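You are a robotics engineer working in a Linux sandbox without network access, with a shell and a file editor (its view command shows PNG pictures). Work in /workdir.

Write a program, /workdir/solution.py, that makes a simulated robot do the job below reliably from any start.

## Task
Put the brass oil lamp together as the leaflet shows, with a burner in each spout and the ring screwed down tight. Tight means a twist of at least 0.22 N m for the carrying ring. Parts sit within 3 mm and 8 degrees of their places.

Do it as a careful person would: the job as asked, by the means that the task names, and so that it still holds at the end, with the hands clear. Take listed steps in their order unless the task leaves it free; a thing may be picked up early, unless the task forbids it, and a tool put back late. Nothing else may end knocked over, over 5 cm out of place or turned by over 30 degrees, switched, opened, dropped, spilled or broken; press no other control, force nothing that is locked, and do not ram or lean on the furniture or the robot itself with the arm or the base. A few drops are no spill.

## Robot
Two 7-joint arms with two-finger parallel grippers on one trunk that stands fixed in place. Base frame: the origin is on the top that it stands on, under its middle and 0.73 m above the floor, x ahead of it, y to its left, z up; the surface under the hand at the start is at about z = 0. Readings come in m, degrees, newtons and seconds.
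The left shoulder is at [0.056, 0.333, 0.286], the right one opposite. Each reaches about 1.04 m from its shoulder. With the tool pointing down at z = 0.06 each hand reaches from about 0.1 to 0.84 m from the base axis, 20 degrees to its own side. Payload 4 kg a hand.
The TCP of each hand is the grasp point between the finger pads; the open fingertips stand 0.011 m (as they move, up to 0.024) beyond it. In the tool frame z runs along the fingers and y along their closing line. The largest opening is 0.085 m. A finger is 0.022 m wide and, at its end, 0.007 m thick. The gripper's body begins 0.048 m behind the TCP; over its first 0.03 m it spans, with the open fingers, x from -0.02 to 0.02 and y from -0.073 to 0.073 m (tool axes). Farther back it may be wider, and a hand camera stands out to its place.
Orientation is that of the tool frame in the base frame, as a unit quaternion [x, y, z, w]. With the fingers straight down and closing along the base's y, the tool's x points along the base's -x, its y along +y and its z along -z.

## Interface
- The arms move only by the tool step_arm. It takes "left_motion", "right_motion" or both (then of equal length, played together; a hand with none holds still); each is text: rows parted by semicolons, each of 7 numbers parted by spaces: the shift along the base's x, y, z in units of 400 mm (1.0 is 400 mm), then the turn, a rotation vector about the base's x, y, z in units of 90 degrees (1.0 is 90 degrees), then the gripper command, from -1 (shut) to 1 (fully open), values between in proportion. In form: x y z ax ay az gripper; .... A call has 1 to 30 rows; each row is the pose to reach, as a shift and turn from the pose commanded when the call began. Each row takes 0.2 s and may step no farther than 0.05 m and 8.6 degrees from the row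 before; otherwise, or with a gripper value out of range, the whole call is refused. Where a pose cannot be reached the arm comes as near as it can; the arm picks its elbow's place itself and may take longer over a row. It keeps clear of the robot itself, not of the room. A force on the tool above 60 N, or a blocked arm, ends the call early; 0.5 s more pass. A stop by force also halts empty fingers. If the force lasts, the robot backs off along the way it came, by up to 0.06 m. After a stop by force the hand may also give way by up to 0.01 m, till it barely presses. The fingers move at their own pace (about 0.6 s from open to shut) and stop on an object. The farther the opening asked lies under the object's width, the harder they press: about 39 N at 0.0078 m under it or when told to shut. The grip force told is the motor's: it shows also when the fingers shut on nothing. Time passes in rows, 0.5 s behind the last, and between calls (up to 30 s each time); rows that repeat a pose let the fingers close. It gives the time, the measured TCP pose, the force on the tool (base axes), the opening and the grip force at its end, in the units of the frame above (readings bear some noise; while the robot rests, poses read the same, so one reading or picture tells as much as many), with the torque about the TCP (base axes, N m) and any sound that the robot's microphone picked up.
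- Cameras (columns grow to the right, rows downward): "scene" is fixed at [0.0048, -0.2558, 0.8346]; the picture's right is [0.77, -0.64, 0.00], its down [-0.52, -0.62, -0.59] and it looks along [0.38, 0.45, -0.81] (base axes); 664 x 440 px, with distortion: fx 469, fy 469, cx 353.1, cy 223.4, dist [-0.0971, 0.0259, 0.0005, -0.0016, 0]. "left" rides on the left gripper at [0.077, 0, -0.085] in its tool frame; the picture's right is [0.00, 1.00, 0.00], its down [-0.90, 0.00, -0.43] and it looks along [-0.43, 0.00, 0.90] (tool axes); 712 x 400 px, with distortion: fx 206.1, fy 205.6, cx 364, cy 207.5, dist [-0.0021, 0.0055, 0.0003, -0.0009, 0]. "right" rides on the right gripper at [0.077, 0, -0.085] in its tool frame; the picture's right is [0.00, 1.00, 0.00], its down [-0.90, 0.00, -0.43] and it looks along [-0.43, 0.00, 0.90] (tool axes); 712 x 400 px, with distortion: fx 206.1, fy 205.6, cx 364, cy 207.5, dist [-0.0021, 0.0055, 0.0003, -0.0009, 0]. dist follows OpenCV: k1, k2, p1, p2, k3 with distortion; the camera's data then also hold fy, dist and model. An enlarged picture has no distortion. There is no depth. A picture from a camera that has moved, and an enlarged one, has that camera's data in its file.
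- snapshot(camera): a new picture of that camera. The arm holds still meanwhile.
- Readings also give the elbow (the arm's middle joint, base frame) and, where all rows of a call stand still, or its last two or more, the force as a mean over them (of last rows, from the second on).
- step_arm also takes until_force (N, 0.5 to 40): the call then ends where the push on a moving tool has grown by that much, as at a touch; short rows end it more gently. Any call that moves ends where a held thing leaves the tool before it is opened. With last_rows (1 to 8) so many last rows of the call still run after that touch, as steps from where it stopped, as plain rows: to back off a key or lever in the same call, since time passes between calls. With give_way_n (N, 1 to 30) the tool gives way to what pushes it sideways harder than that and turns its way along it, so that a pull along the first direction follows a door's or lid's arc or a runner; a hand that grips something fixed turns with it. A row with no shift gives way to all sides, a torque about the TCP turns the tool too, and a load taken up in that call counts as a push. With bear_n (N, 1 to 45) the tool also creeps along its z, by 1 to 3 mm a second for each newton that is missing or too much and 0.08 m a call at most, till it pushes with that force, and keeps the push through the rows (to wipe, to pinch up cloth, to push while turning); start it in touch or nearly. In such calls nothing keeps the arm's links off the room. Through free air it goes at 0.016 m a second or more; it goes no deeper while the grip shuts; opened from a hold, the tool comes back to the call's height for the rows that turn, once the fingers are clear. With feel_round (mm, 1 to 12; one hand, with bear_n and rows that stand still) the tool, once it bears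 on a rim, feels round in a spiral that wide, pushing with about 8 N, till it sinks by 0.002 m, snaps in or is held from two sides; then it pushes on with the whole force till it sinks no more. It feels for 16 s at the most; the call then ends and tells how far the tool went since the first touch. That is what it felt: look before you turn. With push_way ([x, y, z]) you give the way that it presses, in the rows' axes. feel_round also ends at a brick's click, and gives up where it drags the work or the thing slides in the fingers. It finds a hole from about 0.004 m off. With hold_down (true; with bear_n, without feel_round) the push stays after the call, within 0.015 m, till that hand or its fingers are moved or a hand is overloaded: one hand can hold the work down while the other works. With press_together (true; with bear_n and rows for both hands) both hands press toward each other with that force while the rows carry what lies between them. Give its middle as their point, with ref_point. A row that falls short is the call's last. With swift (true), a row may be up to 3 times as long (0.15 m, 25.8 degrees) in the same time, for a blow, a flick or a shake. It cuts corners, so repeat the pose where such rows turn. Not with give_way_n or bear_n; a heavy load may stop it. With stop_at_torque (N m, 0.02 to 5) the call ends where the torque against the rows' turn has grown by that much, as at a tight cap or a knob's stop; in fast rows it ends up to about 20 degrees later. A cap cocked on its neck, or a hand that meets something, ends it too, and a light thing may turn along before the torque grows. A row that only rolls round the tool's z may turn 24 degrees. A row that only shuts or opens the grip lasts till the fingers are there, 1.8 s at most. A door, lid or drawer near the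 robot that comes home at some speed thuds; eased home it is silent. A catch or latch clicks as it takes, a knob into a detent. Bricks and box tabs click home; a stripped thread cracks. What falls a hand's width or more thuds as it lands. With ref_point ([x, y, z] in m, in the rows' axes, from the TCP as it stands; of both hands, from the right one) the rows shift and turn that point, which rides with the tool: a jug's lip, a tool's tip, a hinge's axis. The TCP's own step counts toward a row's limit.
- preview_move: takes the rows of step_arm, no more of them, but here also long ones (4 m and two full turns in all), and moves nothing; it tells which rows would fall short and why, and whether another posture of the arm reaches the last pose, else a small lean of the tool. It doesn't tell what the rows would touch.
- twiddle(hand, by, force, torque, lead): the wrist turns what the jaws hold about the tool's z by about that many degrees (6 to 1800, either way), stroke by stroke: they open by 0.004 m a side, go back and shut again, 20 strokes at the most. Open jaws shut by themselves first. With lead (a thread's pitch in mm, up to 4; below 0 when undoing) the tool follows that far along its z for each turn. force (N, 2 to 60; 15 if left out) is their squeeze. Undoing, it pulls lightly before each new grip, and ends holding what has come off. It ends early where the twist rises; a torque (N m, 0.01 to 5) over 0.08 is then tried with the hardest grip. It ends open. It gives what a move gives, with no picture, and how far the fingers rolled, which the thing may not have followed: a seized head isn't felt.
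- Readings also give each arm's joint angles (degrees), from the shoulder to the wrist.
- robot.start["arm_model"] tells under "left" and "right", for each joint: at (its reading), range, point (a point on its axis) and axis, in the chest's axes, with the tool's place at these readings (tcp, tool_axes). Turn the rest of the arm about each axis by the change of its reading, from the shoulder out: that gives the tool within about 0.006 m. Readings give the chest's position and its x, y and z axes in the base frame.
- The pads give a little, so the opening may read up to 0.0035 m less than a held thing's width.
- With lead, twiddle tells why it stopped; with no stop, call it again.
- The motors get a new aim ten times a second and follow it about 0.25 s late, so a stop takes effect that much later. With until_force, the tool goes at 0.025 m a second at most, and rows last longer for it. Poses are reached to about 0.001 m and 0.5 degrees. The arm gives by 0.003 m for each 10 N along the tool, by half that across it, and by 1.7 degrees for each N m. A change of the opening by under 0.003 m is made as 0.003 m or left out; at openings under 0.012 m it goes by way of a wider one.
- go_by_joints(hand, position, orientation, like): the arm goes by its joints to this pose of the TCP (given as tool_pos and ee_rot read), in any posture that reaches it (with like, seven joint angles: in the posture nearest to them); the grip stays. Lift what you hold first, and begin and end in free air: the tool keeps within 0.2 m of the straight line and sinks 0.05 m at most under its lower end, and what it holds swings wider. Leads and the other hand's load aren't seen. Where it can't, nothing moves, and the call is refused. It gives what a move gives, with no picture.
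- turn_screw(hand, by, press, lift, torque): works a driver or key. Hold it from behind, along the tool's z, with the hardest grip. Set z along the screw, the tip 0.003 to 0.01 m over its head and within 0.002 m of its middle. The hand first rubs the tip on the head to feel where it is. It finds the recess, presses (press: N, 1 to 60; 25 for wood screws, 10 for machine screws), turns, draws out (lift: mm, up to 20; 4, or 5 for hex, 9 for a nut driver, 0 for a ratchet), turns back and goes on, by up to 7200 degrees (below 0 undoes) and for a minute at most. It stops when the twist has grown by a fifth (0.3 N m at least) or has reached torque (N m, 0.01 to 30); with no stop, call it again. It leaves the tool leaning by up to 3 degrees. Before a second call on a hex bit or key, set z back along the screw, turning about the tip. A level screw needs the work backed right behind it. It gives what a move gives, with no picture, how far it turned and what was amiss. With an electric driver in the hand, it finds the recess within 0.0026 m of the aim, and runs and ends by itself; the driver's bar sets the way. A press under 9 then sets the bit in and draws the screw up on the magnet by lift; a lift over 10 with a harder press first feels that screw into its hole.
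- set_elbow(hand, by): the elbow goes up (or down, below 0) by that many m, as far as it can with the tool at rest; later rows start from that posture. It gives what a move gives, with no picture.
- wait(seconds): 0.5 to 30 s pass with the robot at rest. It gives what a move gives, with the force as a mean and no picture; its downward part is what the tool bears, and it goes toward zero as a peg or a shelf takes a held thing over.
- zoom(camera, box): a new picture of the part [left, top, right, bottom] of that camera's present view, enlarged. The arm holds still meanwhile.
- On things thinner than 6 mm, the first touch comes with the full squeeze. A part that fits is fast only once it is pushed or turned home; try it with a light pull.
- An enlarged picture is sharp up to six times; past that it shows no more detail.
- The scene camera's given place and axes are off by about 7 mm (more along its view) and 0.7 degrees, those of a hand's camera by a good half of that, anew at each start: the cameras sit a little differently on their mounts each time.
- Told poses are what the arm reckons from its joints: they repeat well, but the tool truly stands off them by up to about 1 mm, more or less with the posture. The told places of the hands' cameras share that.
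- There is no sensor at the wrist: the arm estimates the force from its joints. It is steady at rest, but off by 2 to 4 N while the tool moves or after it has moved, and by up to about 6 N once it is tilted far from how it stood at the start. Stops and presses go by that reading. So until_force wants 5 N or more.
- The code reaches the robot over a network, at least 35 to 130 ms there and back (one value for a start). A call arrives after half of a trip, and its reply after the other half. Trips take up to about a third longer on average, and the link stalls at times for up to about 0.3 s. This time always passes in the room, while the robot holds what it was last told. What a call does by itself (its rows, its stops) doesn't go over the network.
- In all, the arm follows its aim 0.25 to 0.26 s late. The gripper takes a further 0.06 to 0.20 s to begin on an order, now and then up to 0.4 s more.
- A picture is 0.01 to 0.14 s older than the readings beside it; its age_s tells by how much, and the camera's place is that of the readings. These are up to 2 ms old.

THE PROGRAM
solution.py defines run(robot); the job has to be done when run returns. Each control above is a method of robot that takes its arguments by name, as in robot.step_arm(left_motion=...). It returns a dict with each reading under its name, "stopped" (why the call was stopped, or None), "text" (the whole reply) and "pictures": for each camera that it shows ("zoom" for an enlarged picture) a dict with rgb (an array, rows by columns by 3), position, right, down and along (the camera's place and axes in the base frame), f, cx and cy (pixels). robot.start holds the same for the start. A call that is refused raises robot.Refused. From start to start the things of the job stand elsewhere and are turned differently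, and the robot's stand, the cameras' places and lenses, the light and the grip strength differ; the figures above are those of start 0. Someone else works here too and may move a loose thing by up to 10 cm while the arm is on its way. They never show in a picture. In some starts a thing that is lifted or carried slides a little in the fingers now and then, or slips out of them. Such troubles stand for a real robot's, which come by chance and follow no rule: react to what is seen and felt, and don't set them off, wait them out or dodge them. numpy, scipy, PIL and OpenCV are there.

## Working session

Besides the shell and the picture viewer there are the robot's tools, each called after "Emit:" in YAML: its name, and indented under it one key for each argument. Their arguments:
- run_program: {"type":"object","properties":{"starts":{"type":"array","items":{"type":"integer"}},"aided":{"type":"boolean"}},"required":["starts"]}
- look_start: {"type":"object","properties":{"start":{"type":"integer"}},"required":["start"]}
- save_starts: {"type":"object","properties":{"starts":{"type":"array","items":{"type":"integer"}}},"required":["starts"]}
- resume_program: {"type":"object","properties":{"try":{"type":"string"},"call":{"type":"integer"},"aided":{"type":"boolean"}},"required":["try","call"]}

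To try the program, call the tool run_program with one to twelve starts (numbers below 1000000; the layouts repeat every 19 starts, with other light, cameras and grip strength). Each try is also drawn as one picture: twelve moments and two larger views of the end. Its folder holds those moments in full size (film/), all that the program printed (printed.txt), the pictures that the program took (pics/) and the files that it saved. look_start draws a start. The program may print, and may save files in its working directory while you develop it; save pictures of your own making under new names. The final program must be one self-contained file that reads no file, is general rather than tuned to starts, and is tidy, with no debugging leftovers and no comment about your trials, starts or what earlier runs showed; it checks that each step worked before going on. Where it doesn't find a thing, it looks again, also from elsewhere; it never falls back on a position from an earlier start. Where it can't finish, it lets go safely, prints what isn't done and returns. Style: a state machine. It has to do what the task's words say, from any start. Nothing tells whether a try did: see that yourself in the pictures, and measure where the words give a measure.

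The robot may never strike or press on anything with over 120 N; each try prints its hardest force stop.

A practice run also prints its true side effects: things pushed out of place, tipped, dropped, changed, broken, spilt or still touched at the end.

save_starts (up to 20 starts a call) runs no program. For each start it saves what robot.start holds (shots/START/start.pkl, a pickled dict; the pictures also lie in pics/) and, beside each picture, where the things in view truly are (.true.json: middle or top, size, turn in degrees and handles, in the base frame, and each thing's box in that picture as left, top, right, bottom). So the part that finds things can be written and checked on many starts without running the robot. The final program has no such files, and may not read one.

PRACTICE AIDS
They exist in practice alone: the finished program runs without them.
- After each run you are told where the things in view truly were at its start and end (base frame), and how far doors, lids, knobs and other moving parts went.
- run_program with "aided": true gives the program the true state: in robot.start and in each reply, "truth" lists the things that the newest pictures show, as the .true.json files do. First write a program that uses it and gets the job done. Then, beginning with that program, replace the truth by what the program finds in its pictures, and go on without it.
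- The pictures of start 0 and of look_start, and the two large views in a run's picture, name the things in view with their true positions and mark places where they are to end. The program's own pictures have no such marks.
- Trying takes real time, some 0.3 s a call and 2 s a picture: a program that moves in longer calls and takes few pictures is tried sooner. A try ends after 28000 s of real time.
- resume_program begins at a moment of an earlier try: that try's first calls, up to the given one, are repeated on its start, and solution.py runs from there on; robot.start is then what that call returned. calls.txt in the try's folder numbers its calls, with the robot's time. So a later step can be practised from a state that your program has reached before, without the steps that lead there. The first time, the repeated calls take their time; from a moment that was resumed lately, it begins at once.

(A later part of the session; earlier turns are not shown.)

```bash
cd /workdir && wc -l src/*.py && ls
```

```text
    23 src/e1.py
    27 src/e2.py
    14 src/e3.py
    35 src/e4.py
    18 src/e5.py
    29 src/e6.py
    36 src/e7.py
    25 src/e8.py
    31 src/e9.py
   101 src/exp_base.py
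   283 src/m1_geometry.py
    65 src/m2_models.py
   384 src/m3_vision.py
   414 src/m4_arms.py
   206 src/m5_grips.py
   258 src/m6_cell.py
   398 src/m7_job.py
    56 src/m9_dev.py
     4 src/main_dev.py
    21 src/x1.py
    20 src/x2.py
  2448 total
build.sh
bundle.py
dev.py
ed.py
lg
lib.py
lib_old.py
mk.sh
mont.py
p1.py
p2.py
p3.py
p4.py
p5.py
p6.py
pics
rect.py
resume.txt
runs
shapefit.py
shots
solution.py
src
start0
t1.py
t10.py
t11.py
t12.py
t2.py
t3.py
t4.py
t5.py
t6.py
t7.py
t8.py
t9.py
tab.py
tplan.py
tr.py
tsearch.py
vw.py
```

```bash
cd /workdir && cat src/m1_geometry.py src/m2_models.py
```

```text
"""Assembles the brass oil lamp: font, four burners, dome, shade holder, carrying ring.

Every part has a small solid model.  The models are matched to enlarged pictures of the hand
cameras to find the parts, and they serve to plan grips and paths that touch nothing else.
The job itself is the state machine at the end of this file.
"""
from contextlib import suppress
from dataclasses import dataclass
from enum import Enum
from functools import cache

import cv2
import numpy as np
from scipy import ndimage
from scipy.spatial.transform import Rotation

MM = 0.001
UP = np.array([0.0, 0.0, 1.0])
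HANDS = ("left", "right")


# ---------------------------------------------------------------- poses

def pose(place=(0, 0, 0), axes=None):
    out = np.eye(4)
    out[:3, 3] = place
    if axes is not None:
        out[:3, :3] = axes
    return out


def turn(axis, degrees):
    """Pose that turns about 'x', 'y' or 'z'."""
    return pose(axes=Rotation.from_euler(axis, degrees, degrees=True).as_matrix())


def turns(axis, degrees):
    """Like turn, for many angles."""
    out = np.tile(np.eye(4), (len(degrees), 1, 1))
    out[:, :3, :3] = Rotation.from_euler(axis, np.reshape(degrees, (-1, 1)), degrees=True).as_matrix()
    return out


def twist(step):
    """Pose of a small step: three shifts, then a rotation vector."""
    return pose(step[:3], Rotation.from_rotvec(step[3:]).as_matrix())


def step_of(frame):
    return np.r_[frame[:3, 3], Rotation.from_matrix(frame[:3, :3]).as_rotvec()]


def inverse(frame):
    return pose(-frame[:3, :3].T @ frame[:3, 3], frame[:3, :3].T)


def carry(frame, points):
    return np.asarray(points) @ frame[:3, :3].T + frame[:3, 3]


def shifted(frame, by):
    return pose(frame[:3, 3] + by, frame[:3, :3])


def unit(vectors):
    return vectors / np.maximum(np.linalg.norm(vectors, axis=-1, keepdims=True), 1e-12)


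def apart(a, b):
    """Distance in m and angle in degrees between two poses."""
    angle = Rotation.from_matrix(a[:3, :3] @ b[:3, :3].T).magnitude()
    return np.linalg.norm(a[:3, 3] - b[:3, 3]), np.degrees(angle)


def tilt_of(frame):
    return np.degrees(np.arccos(np.clip(frame[2, 2], -1, 1)))


def yaw_of(frame):
    return np.degrees(np.arctan2(frame[1, 0], frame[0, 0]))


def least_turn(a, b):
    """Rotation matrix that takes direction a to direction b the shortest way."""
    return Rotation.align_vectors([b], [a])[0].as_matrix()


def adjoint(frame):
    """Takes a small step given in the frame to the same step in its parent frame."""
    axes = frame[:3, :3]
    return np.block([[axes, np.cross(frame[:3, 3], axes.T).T], [np.zeros((3, 3)), axes]])


# ---------------------------------------------------------------- solids

class Solid:
    """A flat outline (mm, anticlockwise), spun about z or, with half, drawn out along y."""

    def __init__(self, outline, half=None, frame=None, seen=True):
        self.outline = np.array(outline, float) * MM
        self.half = None if half is None else half * MM
        self.frame = np.eye(4) if frame is None else frame
        self.back = inverse(self.frame)
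        self.seen = seen
        low, high = self.outline.min(0), self.outline.max(0)
        if half is None:
            self.box = np.array([[-high[0], -high[0], low[1]], [high[0], high[0], high[1]]])
        else:
            self.box = np.array([[low[0], -self.half, low[1]], [high[0], self.half, high[1]]])
        self.cell = max(0.15 * MM, np.sqrt(np.prod(high - low) / 3e5))
        self.corner = low - 2 * self.cell
        self.table = self._tabulate(np.ceil((high - low) / self.cell).astype(int) + 5)

    def _sides(self):
        sides = zip(self.outline, np.roll(self.outline, -1, 0))
        return [(a, b) for a, b in sides if self.half is not None or a[0] > 0 or b[0] > 0]

    def _tabulate(self, shape):
        grid = self.corner + np.moveaxis(np.indices(shape), 0, -1) * self.cell
        if self.half is None:
            grid[..., 0] = np.abs(grid[..., 0])
        nearest, inside = np.full(shape, np.inf), np.zeros(shape, bool)
        for a, b in self._sides():
            along = np.clip((grid - a) @ (b - a) / ((b - a) @ (b - a)), 0, 1)
            nearest = np.minimum(nearest, np.linalg.norm(grid - a - along[..., None] * (b - a), axis=-1))
            if a[1] != b[1]:
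                crossing = a[0] + (grid[..., 1] - a[1]) * (b[0] - a[0]) / (b[1] - a[1])
                inside ^= ((a[1] > grid[..., 1]) != (b[1] > grid[..., 1])) & (grid[..., 0] < crossing)
        return np.where(inside, -nearest, nearest)

    def own_distance(self, points):
        """Signed distance of points given in the solid's own frame."""
        x, y, z = points[..., 0], points[..., 1], points[..., 2]
        u = ((np.hypot(x, y) if self.half is None else x) - self.corner[0]) / self.cell
        v = (z - self.corner[1]) / self.cell
        i = np.clip(u, 0, self.table.shape[0] - 1)
        j = np.clip(v, 0, self.table.shape[1] - 1)
        flat = self.table[(i + 0.5).astype(int), (j + 0.5).astype(int)]
        flat = np.where(flat > 0, np.hypot(flat, np.hypot(u - i, v - j) * self.cell), flat)
        if self.half is None:
            return flat
        side = np.abs(y) - self.half
        return np.where((flat > 0) & (side > 0), np.hypot(flat, side), np.maximum(flat, side))

    def distance(self, points):
        return self.own_distance(carry(self.back, points))

    def hides(self, points, eye):
        """Which points lie inside or, seen from the eye, behind this solid."""
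        points, eye = carry(self.back, points), carry(self.back, eye)
        rays = eye - points
        rays[rays == 0] = 1e-12
        cuts = (self.box[:, None] - points) / rays
        first, last = np.maximum(cuts.min(0).max(1), 0), np.minimum(cuts.max(0).min(1), 1)
        near = np.flatnonzero(first < last)
        steps = first[near, None] + (last - first)[near, None] * np.linspace(0, 1, 32) ** 1.5
        hidden = np.zeros(len(points), bool)
        walked = points[near, None] + steps[..., None] * rays[near, None]
        hidden[near] = (self.own_distance(walked) < -0.25 * MM).any(1)
        return hidden

    def pieces(self):
        """Sets of points whose convex hulls make up the solid."""
        if self.half is not None:
            return [carry(self.frame, [(x, y, z) for x, z in self.outline for y in (-self.half, self.half)])]
        angles = np.linspace(0, 2 * np.pi, 24, endpoint=False)
        return [carry(self.frame, [(r * np.cos(a), r * np.sin(a), z) for r, z in side for a in angles])
                for side in self._sides()]

    def skin(self, gap):
        """Points all over the surface."""
        points = self.edges(gap)[:, 0]
        if self.half is None:
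            return points
        lines = [np.linspace(low, high, int((high - low) / gap) + 2) for low, high in self.box.T]
        grid = np.stack(np.meshgrid(*lines), -1).reshape(-1, 3)
        depth = self.own_distance(grid)
        return np.concatenate([points, carry(self.frame, grid[(depth <= 0.1 * MM) & (depth > -gap / 2)])])

    def edges(self, gap):
        """Samples of all possible edges: point, tangent and the normals of the faces on both sides."""
        ends = np.roll(self.outline, -1, 0)
        normals = unit((ends - self.outline)[:, ::-1] * [1, -1])
        found = []
        for a, b, before, normal in zip(self.outline, ends, np.roll(normals, 1, 0), normals):
            count = max(1, round(np.linalg.norm(b - a) / gap))
            line = a + (np.arange(count)[:, None] + 0.5) / count * (b - a)
            make = self._spun_edges if self.half is None else self._drawn_edges
            found += make(a, line, unit(b - a), before, normal, gap)
        found = np.concatenate([np.stack(np.broadcast_arrays(*f), -2).reshape(-1, 4, 3) for f in found])
        found = found @ self.frame[:3, :3].T
        found[:, 0] += self.frame[:3, 3]
        return found

    @staticmethod
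    def _spun_edges(corner, line, way, before, normal, gap):
        if line[:, 0].max() == 0:
            return []
        count = max(24, round(2 * np.pi * max(corner[0], line[-1, 0]) / gap))
        angles, half = np.arange(count) * 2 * np.pi / count, np.pi / count

        def spin(flat, at):
            r, z = np.moveaxis(np.asarray(flat), -1, 0)[..., None]
            return np.stack(np.broadcast_arrays(r * np.cos(at), r * np.sin(at), z), -1)

        found = [(spin(line, angles), spin(way, angles), spin(normal, angles - half), spin(normal, angles + half))]
        if corner[0] > 0:
            found.append((spin(corner, angles), spin((1, 0), angles + np.pi / 2),
                          spin(before, angles), spin(normal, angles)))
        return found

    def _drawn_edges(self, corner, line, way, before, normal, gap):
        across = np.array([0.0, 1.0, 0.0])
        count = max(1, round(2 * self.half / gap))
        depths = ((np.arange(count)[:, None] + 0.5) / count * 2 - 1) * self.half
        corner, line, way, before, normal = (np.insert(f, 1, 0, axis=-1) for f in (corner, line, way, before, normal))
        return [(corner + depths * across, across, before, normal)] + [
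            (line + side * self.half * across, way, normal, side * across) for side in (-1, 1)]


def block(x, y, z, frame=None, seen=True):
    """Box between the given bounds (mm)."""
    middle = pose((0, (y[0] + y[1]) / 2 * MM, 0))
    return Solid([(x[0], z[0]), (x[1], z[0]), (x[1], z[1]), (x[0], z[1])], abs(y[1] - y[0]) / 2,
                 middle if frame is None else frame @ middle, seen)


def bar(start, end, radius, frame=None, seen=True):
    """Round bar between two points (mm)."""
    way = np.subtract(end, start, dtype=float)
    length = np.linalg.norm(way)
    own = pose(np.multiply(start, MM), least_turn(UP, way))
    return Solid([(0, 0), (radius, 0), (radius, length), (0, length)], None,
                 own if frame is None else frame @ own, seen)


class Model:
    """A rigid thing made of solids.  folds: how often it repeats about its z (0: it is round)."""

    def __init__(self, name, solids, folds=1, gap=0.8 * MM, stuff="brass", stands=False, beside=None):
        self.name, self.solids, self.folds, self.stuff, self.stands = name, solids, folds, stuff, stands
        self.beside = beside
        edges = np.concatenate([solid.edges(gap) for solid in solids if solid.seen])
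        self.edges = edges[self.distance(edges[:, 0]) > -0.3 * MM]
        skin = np.concatenate([solid.skin(2 * gap) for solid in solids if solid.seen])
        skin = skin[self.distance(skin) > -0.3 * MM]
        self.sparse = skin[thinned(skin, 5 * gap)]
        corners = np.concatenate([piece for solid in solids for piece in solid.pieces()])
        self.middle = (corners.min(0) + corners.max(0)) / 2
        self.radius = np.linalg.norm(corners - self.middle, axis=1).max()

    def distance(self, points):
        return np.min([solid.distance(points) for solid in self.solids], axis=0)

    def hides(self, points, eye):
        return np.any([solid.hides(points, eye) for solid in self.solids], axis=0)


def thinned(points, cell):
    """Indices of one point for each cell of a grid."""
    return np.unique(np.floor(points / cell).astype(int), axis=0, return_index=True)[1]


@dataclass(eq=False)
class Body:
    """A model at a pose."""
    model: Model
    pose: np.ndarray

    @property
    def middle(self):
        return carry(self.pose, self.model.middle)

    @property
    def lowest(self):
        return carry(self.pose, self.model.sparse)[:, 2].min()

    def distance(self, points):
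        return self.model.distance(carry(inverse(self.pose), points))

    def hides(self, points, eye):
        back = inverse(self.pose)
        return self.model.hides(carry(back, points), carry(back, eye))


# ---------------------------------------------------------------- the things of the job (mm)

QUARTERS = [turn("z", 90 * k) for k in range(4)]
HALVES = QUARTERS[::2]

SHAPES = dict(
    foot=[(0, 0), (62, 0), (62, 5), (52, 6), (47, 16), (18, 31), (10, 41), (15, 44.5), (9, 50), (17, 68), (10, 88), (16, 93), (16, 100), (4, 100), (4, 207), (3.8, 207.3), (3.8, 220.5), (3.2, 222), (0, 222)],
    font=[(4.5, 0), (14.5, 0), (15, 3), (26, 12.7), (26, 31.4), (23.8, 37), (19, 40.5), (22, 43), (22, 46), (4.5, 46)],
    arm=[(24, 11), (47.5, 13.4), (59, 17.7), (59, 28), (24, 28)],
    spout=[(0, 15), (4.5, 15), (9.5, 20.5), (9.5, 34), (6, 34), (5, 32.5), (5, 22), (0, 22)],
    burner=[(0, 0), (2.7, 0), (4.5, 2.6), (4.5, 10), (8, 10), (8, 12.3), (7, 13), (7, 23.6), (8, 24.6), (8, 26.3), (2.8, 28), (0, 28)],
    dome=[(4.5, 0), (23, 0), (23, 1.5), (18.3, 9.6), (8, 15), (12, 20), (12, 33), (8, 37), (11, 40), (4.5, 40)],
    hub=[(4.5, 0), (13, 0), (13, 2.5), (12, 3.5), (12, 19), (13, 20), (13, 24), (4.5, 24)],
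    shield=[(0, 1), (16, 8.2), (24, 27), (24, 45), (10, 42), (0, 48), (-10, 42), (-24, 45), (-24, 27), (-16, 8.2)],
    socket=[(4.2, 0), (11, 0), (11, 4), (9, 6), (9, 19), (4.6, 23.4), (0, 24), (0, 16), (4.2, 16)],
    loop=[(13, -4), (21, -4), (21, 4), (13, 4)],
    branch=[(10, 12), (30, 7), (46.4, 17.6), (63.5, 17.6)],
    fontx=[(5, 66.5)], shadex=[(0.8, 63.6), (2.5, 0)], ringx=[(42, 0)],
)


def build(s):
    path = [(x, 0, z) for x, z in s["branch"]]
    return dict(
        foot=Model("foot", [Solid(s["foot"])], 0, stands=True),
        font=Model("font", [Solid(s["font"])] + [Solid(s["arm"], s["fontx"][0][0], q) for q in QUARTERS]
                   + [Solid(s["spout"], None, q @ pose((s["fontx"][0][1] * MM, 0, 0))) for q in QUARTERS], 4),
        burner=Model("burner", [Solid(s["burner"]), bar((0, 0, 27.5), (0, 0, 34), 2.7, seen=False)], 0, 0.5 * MM),
        dome=Model("dome", [Solid(s["dome"])], 0),
        shade=Model("shade holder", [Solid(s["hub"])]
                    + [Solid(s["shield"], s["shadex"][0][0], h @ pose((s["shadex"][0][1] * MM, 0, 0)) @ turn("z", 90)) for h in HALVES]
                    + [bar(a, b, s["shadex"][1][0], h) for h in HALVES for a, b in zip(path, path[1:])], 2),
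        ring=Model("ring", [Solid(s["socket"]), Solid(s["loop"], None, pose((0, 0, s["ringx"][0][0] * MM)) @ turn("x", 90))], 2))



M = build(SHAPES)
FOOT, FONT, BURNER, DOME, SHADE, RING = M.values()

# Each part's height on the foot (a burner's: on the font), and how far it slides on to get there, in m.
ROD_TOP, SPOUT_REACH = 0.222, 0.0665
STACK = {part: (height, ROD_TOP - height) for part, height in ((FONT, 0.1), (DOME, 0.146), (SHADE, 0.186), (RING, 0.21))}
STACK[BURNER] = (0.024, 0.01)


def board(name, pegs):
    return Model(name, [block((-125, 125), (-80, 80), (0, 16))]
                 + [bar((x, y, 15), (x, y, 26), 3.2, seen=False) for x, y in pegs], 2, 3 * MM, "wood", True)


BURNER_BOARD = board("burner board", [(60, 0), (-70, -50)])
PEGGED_BOARD = board("pegged board", [(85, 0), (-30, 0)])
LEAFLET = Model("leaflet", [Solid([(-96, 0), (-93, 0), (55, 263), (52, 265)], 210),
                            Solid([(-90, 0), (96, 0), (96, 4), (54, 255)], 208, seen=False)], 1, 4 * MM, "paper", True,
                beside=np.array([(-110, y, 0) for y in range(-210, 211, 35)]
                                + [(-96 + 0.56 * z, y, z) for y in (-228, 228) for z in range(0, 160, 30)]) * MM)
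MAST = Body(Model("mast", [bar((0, 0, 0), (0, 0, 100), 52), block((-40, 35), (-100, 100), (70, 130)),
                           bar((0, 0, 0), (0, 0, 900), 30)], gap=20 * MM), np.eye(4))
PEDESTALS = [Body(Model("arm", [bar((0, 0, 0), (0, 0, 220), 49), bar((0, 0, 180), (0, 0, 335), 75)], gap=20 * MM),
                  pose((0.06, y, 0))) for y in (-0.33, 0.33)]
LIMB = Model("limb", [bar((0, 0, -50), (0, 0, 400), 75)], gap=20 * MM)
ANYTHING = Body(Model("anything", [block((100, 800), (-600, 600), (0, 270))], gap=50 * MM), np.eye(4))
ROOM = Model("room", [bar((0, 0, -300), (0, 0, 0), 170)], gap=50 * MM)
```

```bash
cd /workdir && cat src/m4_arms.py
```

```text
# ---------------------------------------------------------------- the robot's reach and shape

UPPER_ARM, FOREARM, WRIST = 0.4208, 0.3143, 0.3095
SHOULDERS = {"left": np.array([0.06, 0.333, 0.286]), "right": np.array([0.06, -0.333, 0.286])}
JOINT_SIGNS = {"left": np.array([-1, 1, 1, 1, 1, 1, 1]), "right": np.array([1, 1, -1, 1, -1, 1, -1])}
JOINT_LIMITS = np.array([175, 126, 175, 145, 175, 117, 175])
SWIVELS = np.arange(-50, 51, 10) + 0.01
FLANGE = np.diag([-1.0, -1.0, 1.0])
LENS = pose((0.077, 0, -0.085), [[0, -0.9018, -0.4321], [1, 0, 0], [0, -0.4321, 0.9018]])
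PICTURE_SIZE, PICTURE_CENTRE, PICTURE_FOCUS = np.array([712, 400]), np.array([364, 207]), 206
WIDEST = 0.085
HIGH = 0.42
SETTLE = 3
FELL_SHORT = "out of reach"


class Trouble(Exception):
    """A step did not work out; the job has to look again and try anew."""


class NoRoute(Trouble):
    """There is no free way to a pose."""


class Dropped(Trouble):
    """The hand has lost what it held."""


def pointing(heading, lean=0.0, roll=0.0):
    """Tool that points down, leaning towards the heading; with no roll its camera trails behind."""
    return turn("z", heading) @ turn("y", 180 - lean) @ turn("z", roll)


def tool_at(hand, joints):
    angles = np.radians(joints) * JOINT_SIGNS[hand]
    upper = Rotation.from_euler("ZYZ", angles[:, :3])
    lower = upper * Rotation.from_euler("Y", angles[:, 3:4])
    axes = (lower * Rotation.from_euler("ZYZ", angles[:, 4:])).as_matrix()
    tools = np.tile(np.eye(4), (len(joints), 1, 1))
    tools[:, :3, :3] = axes @ FLANGE
    tools[:, :3, 3] = SHOULDERS[hand] + UPPER_ARM * upper.apply(UP) + FOREARM * lower.apply(UP) + WRIST * axes[:, :, 2]
    return tools


def ball_joint(axes, flip):
    return (np.arctan2(axes[..., 1, 2] * flip, axes[..., 0, 2] * flip), np.arccos(np.clip(axes[..., 2, 2], -1, 1)) * flip,
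            np.arctan2(axes[..., 2, 1] * flip, -axes[..., 2, 0] * flip))


def postures(hand, tools):
    """Joint angles for each tool pose, over elbow swivels and both wrist flips, and how awkward each is."""
    span = (tools[:, :3, 3] - WRIST * tools[:, :3, 2] - SHOULDERS[hand])[:, None]
    length = np.linalg.norm(span, axis=-1, keepdims=True)
    way = span / length
    raised = unit(UP - way[..., 2:] * way)
    ahead = np.clip((UPPER_ARM ** 2 - FOREARM ** 2 + length ** 2) / (2 * length), 0, UPPER_ARM - 1e-6)
    swivel = np.radians(SWIVELS)[:, None]
    elbow = ahead * way + np.sqrt(UPPER_ARM ** 2 - ahead ** 2) * (np.cos(swivel) * raised + np.sin(swivel) * np.cross(way, raised))
    hinge = unit(np.cross(elbow, span))
    upper, lower = (np.stack([np.cross(hinge, z), hinge, z], -1) for z in (unit(elbow), unit(span - elbow)))
    shoulder = ball_joint(upper, np.where(upper[..., 2, 0] <= 0, 1, -1))
    bend = np.arccos(np.clip((upper[..., 2] * lower[..., 2]).sum(-1), -1, 1))
    wrist = np.swapaxes(lower, -1, -2) @ tools[:, None, :3, :3] @ FLANGE
    joints = np.concatenate([np.stack([*shoulder, bend, *ball_joint(wrist, flip)], -1) for flip in (1, -1)], 1)
    joints = np.degrees(joints) * JOINT_SIGNS[hand]
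    spare = np.minimum((JOINT_LIMITS - np.abs(joints)).min(-1), joints[..., 3] - 12)
    strain = np.tile(SWIVELS / 40, 2) ** 2 + 4 * ramp(spare, 25, 5) ** 2 + ramp(np.abs(joints[..., 5]), 25, 0)
    return joints, np.where(spare > 4, strain, np.inf)


def strain_along(hand, tools):
    """Awkwardness of holding one kind of posture through the poses along the last axis of tools."""
    joints, strain = postures(hand, tools.reshape(-1, 4, 4))
    joints, strain = joints.reshape(*tools.shape[:-2], -1, 7), strain.reshape(*tools.shape[:-2], -1)
    wraps = (np.abs(np.diff(joints[..., 4:], axis=-3)) > 120).any(-1).any(-2)
    return np.where(wraps, np.inf, strain.max(-2))


def filled(x, y, z, radius):
    """Balls (middle and radius) that fill a box."""
    lines = [np.linspace(low + radius, high - radius, int(np.ceil((high - low) / radius / 1.8 - 0.12)))
             if high - low > 2 * radius else [(low + high) / 2] for low, high in (x, y, z)]
    return np.stack(np.meshgrid(*lines, radius), -1).reshape(-1, 4)


def strung(start, end, half, radius):
    """Balls that fill a link of the gripper between two points (y, z), half wide along x."""
    count = int(np.linalg.norm(np.subtract(end, start)) / radius / 1.2) + 2
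    return np.concatenate([filled((-half, half), (y, y), (z, z), radius) for y, z in np.linspace(start, end, count)])


def fingertip(width):
    """How far the fingers reach beyond the TCP at this opening."""
    return np.sqrt(0.057 ** 2 - (width / 2 - 0.0052) ** 2) - 0.0321


@cache
def gripper_balls(width):
    half, tip = width / 2 / MM, fingertip(width) / MM
    pivot, knuckle = np.array([half + 8, tip - 44]), np.array([57 + half / 8, -64 - half * 0.56])
    finger = np.concatenate([
        filled((-11, 11), (half, half + 6.5), (tip - 37, tip), 3.25),
        [(x, half + y, tip - 1, 1) for x in (-10, -5, 0, 5, 10) for y in (1, 5.5)],
        filled((-11, 11), (half + 6.5, half + 13.5), (tip - 39, tip - 7), 3.5),
        strung((13, -76), pivot, 20, 7), strung(pivot, pivot + (17, -5), 14, 7), strung(pivot + (17, -5), knuckle, 14, 8)])
    body = [filled((-20, 20), (-24, 24), (-80, -48), 8), filled((-30, 30), (-50, 50), (-104, -74), 13),
            filled((-56, -30), (-17, 17), (-122, -82), 12), filled((68, 98), (-15, 15), (-116, -84), 12),
            filled((30, 80), (-13, 13), (-134, -102), 13), filled((25, 80), (-47, 47), (-180, -136), 17),
            filled((0, 0), (0, 0), (-200, -80), 41), filled((0, 0), (0, 0), (-365, -130), 52)]
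    return np.concatenate([finger, finger * (1, -1, 1, 1), *body]) * MM


def balls_of(body):
    """The body's surface as balls of no size, in the frame that its pose is given in."""
    return np.insert(carry(body.pose, body.model.sparse), 3, 0, axis=1)


def clearance(tools, balls, bodies, far=0.03):
    """For each tool pose, how far the balls stay from the table and the bodies (up to far)."""
    points = balls[:, :3] @ np.swapaxes(tools[:, :3, :3], 1, 2) + tools[:, None, :3, 3]
    radii = np.broadcast_to(balls[:, 3], points.shape[:2])
    gaps = np.minimum(points[..., 2] - radii, far)
    box = np.array([points.min((0, 1)), points.max((0, 1))]) + np.array([[-1], [1]]) * (far + balls[:, 3].max())
    for body in bodies:
        if np.linalg.norm(body.middle - body.middle.clip(*box)) > body.model.radius:
            continue
        near = np.nonzero(np.square(points - body.middle).sum(-1) < np.square(body.model.radius + far + radii))
        if len(near[0]):
            gaps[near] = np.minimum(gaps[near], body.distance(points[near]) - radii[near])
    return gaps.min(1)


def line(start, goal, step, degrees=8.0):
    """Poses on the straight way to the goal, without the start."""
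    length, angle = apart(start, goal)
    shares = np.linspace(0, 1, int(max(length / step, angle / degrees)) + 2)[1:, None]
    whole = Rotation.from_matrix(goal[:3, :3] @ start[:3, :3].T).as_rotvec()
    tools = np.tile(start, (len(shares), 1, 1))
    tools[:, :3, :3] = Rotation.from_rotvec(shares * whole).as_matrix() @ start[:3, :3]
    tools[:, :3, 3] += shares * (goal - start)[:3, 3]
    return tools


def paced(tools, step, degrees):
    """Picks from closely spaced poses as few as the limits for one row allow."""
    rows, last = [], tools[0]
    for before, tool in zip(tools, tools[1:]):
        length, angle = apart(last, tool)
        if length > step or angle > degrees:
            rows.append(before)
            last = before
    return rows + [tools[-1]]


def sweep(hand, joints, goal_joints):
    """Closely spaced tool poses while all joints turn evenly."""
    count = int(np.abs(goal_joints - joints).sum() / 1.5) + 2
    return tool_at(hand, np.linspace(joints, goal_joints, count))


def lifted(hand, tool, level):
    """The pose raised to that level; it leans less where the arm would not reach it otherwise."""
    upright = Rotation.from_matrix(least_turn(tool[:3, 2], -UP)).as_rotvec()
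    tools = np.array([pose((*tool[:2, 3], level), Rotation.from_rotvec(share * upright).as_matrix() @ tool[:3, :3])
                      for share in np.linspace(0, 1, 5)])
    strain = strain_along(hand, np.stack(np.broadcast_arrays(tools, tool), 1)).min(1)
    return tools[np.argmin(np.minimum(strain, 30) + np.arange(5))]


def find_route(hand, joints, start, goal, wanted, balls, bodies, shunned):
    """Rows up and across, and rows down to the goal, as low as is safe.

    wanted: the strain of each posture at the goal.  shunned: room that may be entered from above only.
    """
    ends = clearance(np.array([start, goal]), balls, bodies, 6 * MM) - 1.5 * MM
    top = max(start[2, 3], goal[2, 3])
    for level in (None, *(top + np.arange(0, 0.37, 0.04))):
        first, last = (end if level is None else lifted(hand, end, level) for end in (start, goal))
        rise, fall = line(start, first, 8 * MM), line(last, goal, 8 * MM)
        if clearance(np.array([first, last]), balls, shunned).min() < 0:
            continue
        if any(clearance(leg, balls, bodies).min() < least for leg, least in zip((rise, fall), ends)):
            continue
        (leaving, arriving), _ = postures(hand, np.array([first, last]))
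        leave = np.abs(leaving - joints)[:, 3:].sum(1) / 40 + np.minimum(strain_along(hand, rise[-1:]), 30)
        arrive = np.maximum(wanted, strain_along(hand, np.array([last, goal])))
        arrive = arrive + np.abs(arriving - leaving[leave.argmin()]).max(1) / 100
        if not np.isfinite(arrive.min()) or (level is not None and leave.min() > 30):
            continue
        across = sweep(hand, leaving[leave.argmin()], arriving[arrive.argmin()])
        away = np.min([np.linalg.norm(across[::3, :3, 3] - end[:3, 3], axis=1) for end in (first, last)], axis=0)
        if ((clearance(across[::3], balls, bodies) > np.minimum(ends.min() + 0.3 * away, 0.025)).all()
                and clearance(across[::3], balls, shunned).min() > -0.01):
            return (paced(np.concatenate([[start], rise, across]), 0.047, 8.2),
                    list(line(last, goal, 0.04)) if last[2, 3] > goal[2, 3] + 0.02 else [])
    return None


class Hand:
    """The gripper and what it holds, as they block the view of the hand's own camera."""

    def __init__(self, tool, width):
        balls = gripper_balls(width)
        balls = balls[balls[:, 2] > -0.07]
        self.middles, self.radii = carry(tool, balls[:, :3]), balls[:, 3] + 1.3 * MM

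    def hides(self, points, eye):
        sight, middles = points - eye, self.middles - eye
        length = np.linalg.norm(sight, axis=1, keepdims=True)
        along = sight / length @ middles.T
        return ((np.square(middles).sum(1) - along ** 2 < self.radii ** 2) & (along < length + self.radii)).any(1)


class Arm:
    """One arm with its gripper and camera."""

    def __init__(self, cell, hand):
        self.cell, self.hand = cell, hand
        self.side = 1 if hand == "left" else -1
        self.opening = WIDEST
        self.held, self.held_width = None, 0.0
        self.mount, self.cast, self.calibrated = np.eye(4), None, False
        self.bias = np.zeros(3)

    def reading(self, name):
        return np.array(self.cell.readings[f"{self.hand}_{name}"])

    @property
    def tool(self):
        return pose(self.reading("tool_pos") + self.bias, Rotation.from_quat(self.reading("ee_rot")).as_matrix())

    @property
    def width(self):
        return float(self.reading("width"))

    @property
    def load(self):
        """The held part where it is now."""
        return Body(self.held.model, self.tool @ self.held.pose)

    def balls(self):
        own = gripper_balls(self.width)
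        return own if self.held is None else np.concatenate([own, balls_of(self.held)])

    def limbs(self):
        tool = self.tool
        joints = [SHOULDERS[self.hand], self.reading("elbow"), carry(tool, -WRIST * UP), tool[:3, 3]]
        return [Body(LIMB, pose(a, least_turn(UP, b - a))) for a, b in zip(joints, joints[1:])]

    def obstacles(self):
        return self.cell.obstacles() + [limb for arm in self.cell.arms.values() if arm is not self for limb in arm.limbs()]

    def follow(self, tools, **guards):
        """Plays the poses as rows; tells why they ended early, if they did."""
        grip = 2 * self.opening / WIDEST - 1
        for first in range(0, len(tools), 30):
            start, part = self.tool, tools[first:first + 30]
            rows = [[*(tool - start)[:3, 3] / 0.4,
                     *Rotation.from_matrix(tool[:3, :3] @ start[:3, :3].T).as_rotvec(degrees=True) / 90, grip]
                    for tool in part]
            text = "; ".join(" ".join(f"{value:.5f}" for value in row) for row in rows)
            stopped = self.cell.call("step_arm", **{f"{self.hand}_motion": text}, **guards)["stopped"]
            if stopped: log("   stopped:", "touch" if "as much as was asked" in stopped else stopped, self.tool[:3, 3] * 1e3, self.reading("contact_force"), self.width)
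            if self.held is not None and not self.still_holds():
                self.held = None
                raise Dropped(f"a part slipped out of the {self.hand} hand")
            length, angle = apart(self.tool, part[-1])
            if stopped or angle > 3 or (length > 4 * MM and "bear_n" not in guards):
                return stopped or FELL_SHORT
        return None

    def still_holds(self):
        return self.width > 0.5 * self.held_width - 2 * MM

    def slide(self, goal, step=0.02, **guards):
        return self.follow(line(self.tool, goal, step), **guards)

    def move(self, goal, step=0.02):
        """Goes straight through free air and comes to rest."""
        stopped = self.follow([*line(self.tool, goal, step), *[goal] * SETTLE])
        if stopped:
            raise Trouble(f"the {self.hand} arm did not arrive: {stopped}")

    def home_in(self, goal):
        """Like move, and once more if that leaves it off by over half a millimetre."""
        self.move(goal, 0.01)
        if apart(self.tool, goal)[0] > 0.5 * MM:
            self.move(goal)

    def back_out(self, distance):
        start = self.tool
        self.follow([start @ pose((0, 0, -distance * share)) for share in (0.05, 0.13, 0.27, 0.47, 0.7, 0.9, 1, 1, 1, 1)])

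    @property
    def wrist(self):
        """The last joint's angle about the tool's z."""
        return self.reading("joint angles")[6] * JOINT_SIGNS[self.hand][6]

    def set_opening(self, opening):
        self.opening = float(np.clip(opening, 0, WIDEST))
        self.follow([self.tool] * 2)

    def rise(self, level=HIGH):
        if self.tool[2, 3] < level - 0.01:
            self.slide(pose((*self.tool[:2, 3], level), self.tool[:3, :3]), 0.045)

    def jump(self, goal):
        """Goes by the joints, high above everything, into the easiest posture for the goal."""
        joints, strain = postures(self.hand, goal[None])
        try:
            self.cell.call("go_by_joints", hand=self.hand, position=goal[:3, 3].tolist(), like=joints[0, strain.argmin()].tolist(),
                           orientation=Rotation.from_matrix(goal[:3, :3]).as_quat().tolist())
        except self.cell.robot.Refused as refusal:
            log("jump refused", refusal)

    def unwind(self):
        """Brings a twisted shoulder back to its usual posture."""
        self.rise()
        if self.tool[2, 3] > HIGH - 0.03:
            self.jump(shifted(pointing(180), (*np.clip(self.tool[:2, 3], (0.38, -0.6), (0.5, 0.6)), HIGH)))

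    def travel(self, goal, wanted=None):
        """Goes to the goal by a free route and looks before it goes down.  wanted: the strain of each posture there."""
        wanted = strain_along(self.hand, goal[None]) if wanted is None else wanted
        for again in (False, True):
            if again or (self.held is None and np.abs(self.reading("joint angles")[[0, 2]]).max() > 125):
                self.unwind()
            route = find_route(self.hand, self.reading("joint angles"), self.tool, goal, wanted, self.balls(),
                               self.obstacles(), self.cell.round_the_lamp())
            if route is None:
                raise NoRoute(f"no free route for the {self.hand} arm")
            across, down = route
            stopped = self.follow(across + ([] if down else [goal] * SETTLE))
            if down and not stopped:
                self.cell.check_surroundings(self._view(self._zoom([0, 0, *PICTURE_SIZE]), 2 * MM), goal[:3, 3])
                stopped = self.follow(down + [goal] * SETTLE)
            log("  travel", self.hand, len(across), len(down), self.reading("joint angles"), stopped)
            if stopped != FELL_SHORT:
                break
        if stopped:
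            raise Trouble(f"the {self.hand} arm did not arrive: {stopped}")

    def travel_to_any(self, goals, costs=0.0, suits=lambda goal: True):
        """Goes to the easiest of these poses that is free and suits."""
        joints, strain = postures(self.hand, goals)
        costs = costs + (strain + np.abs(joints - self.reading("joint angles"))[..., 3:].sum(-1) / 80).min(1)
        balls, obstacles = self.balls(), self.obstacles()
        for k in np.argsort(costs)[:np.isfinite(costs).sum()]:
            if clearance(goals[k][None], balls, obstacles)[0] > 0.02 and suits(goals[k]):
                with suppress(NoRoute):
                    return self.travel(goals[k])
        raise Trouble(f"no free pose for the {self.hand} arm")

    def _zoom(self, box):
        return self.cell.call("zoom", camera=self.hand, box=[int(side) for side in box])["pictures"]["zoom"]

    def _view(self, picture, doubt):
        record(self, picture)
        self.cast = self.cast or table_hue(picture["rgb"])
        view = View(picture, self.mount, self.cast, doubt)
        view.tool, view.blockers = self.tool, [Hand(self.tool, self.width)] + ([self.load] if self.held else [])
        return view

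    def learn_bias(self, views):
        """Finds the constant by which the tool's readings differ from where its camera says it is."""
        slopes = np.concatenate([np.c_[np.eye(3), view.tool[:3, :3]] for view in views])
        misses = np.concatenate([(view.told - view.tool @ LENS)[:3, 3] for view in views])
        self.bias = self.bias + np.linalg.lstsq(slopes, misses, rcond=0.05)[0][:3]

    def share_seen(self, tool, points):
        """How many of the points the camera would see with the tool at that pose."""
        camera = tool @ LENS
        local = carry(inverse(camera), points)
        seen = (np.abs(local[:, :2]) * PICTURE_FOCUS < local[:, 2:] * 0.4 * PICTURE_SIZE).all(1)
        for blocker in (Hand(tool, self.width), Body(self.held.model, tool @ self.held.pose), *self.cell.lamp()):
            if seen.any():
                seen[seen] = ~blocker.hides(points[seen], camera[:3, 3])
        return seen.mean()

    def look(self, point, radius, doubt=0.2 * MM):
        """Enlarged picture of what lies within the radius of the point."""
        local = carry(inverse(self.tool @ LENS @ self.mount), point)
        depth = max(local[2], 0.02)
        half = np.clip(PICTURE_FOCUS * radius * np.linalg.norm(local) / depth ** 2, 30, 198) * np.array([1.78, 1])
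        middle = np.clip(PICTURE_CENTRE + PICTURE_FOCUS * local[:2] / depth, half, PICTURE_SIZE - half)
        return self._view(self._zoom([*middle - half, *middle + half]), doubt)

    def panorama(self):
        """What the camera sees ahead of the fingers, enlarged nearly three times."""
        tiles = [self._zoom((left, top, left + 242, top + 136)) for left in (125, 361) for top in (0, 130)]
        whole = dict(tiles[0], rgb=np.zeros((776, 1400, 3), np.uint8))
        for tile in tiles:
            ratio = whole["f"] / tile["f"]
            warp = np.array([[ratio, 0, whole["cx"] - ratio * tile["cx"]], [0, ratio, whole["cy"] - ratio * tile["cy"]]])
            cv2.warpAffine(tile["rgb"], warp, (1400, 776), whole["rgb"], cv2.INTER_LINEAR, cv2.BORDER_TRANSPARENT)
        return self._view(whole, 1.2 * MM)

    def look_anew(self, body, earlier=()):
        """Close view of the body, from another direction than the earlier views."""
        distance = 0.16 + 1.3 * body.model.radius
        sights = unit(np.array([(side, -0.3, 1) for side in (-0.42, 0, 0.42)]))
        goals = np.array([pose(body.middle) @ pointing(heading, lean, roll) @ pose(-carry(LENS, sight * distance))
                          for heading in range(0, 360, 30) for lean, roll in ((0, 0), (25, 0), (25, 180)) for sight in sights])
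        ways = unit((goals @ LENS)[:, :3, 3] - body.middle)
        costs = sum(7 * ramp(ways @ unit(view.eye - body.middle), 0.75, 0.99) for view in earlier)
        others, points = self.cell.things(body), carry(body.pose, body.model.sparse[::8])

        def clear(goal):
            return np.mean(np.any([other.hides(points, (goal @ LENS)[:3, 3]) for other in others], axis=0)) < 0.3

        self.travel_to_any(goals, costs, clear)
        return self.look(body.middle, body.model.radius + 0.012, 0.4 * MM)
```

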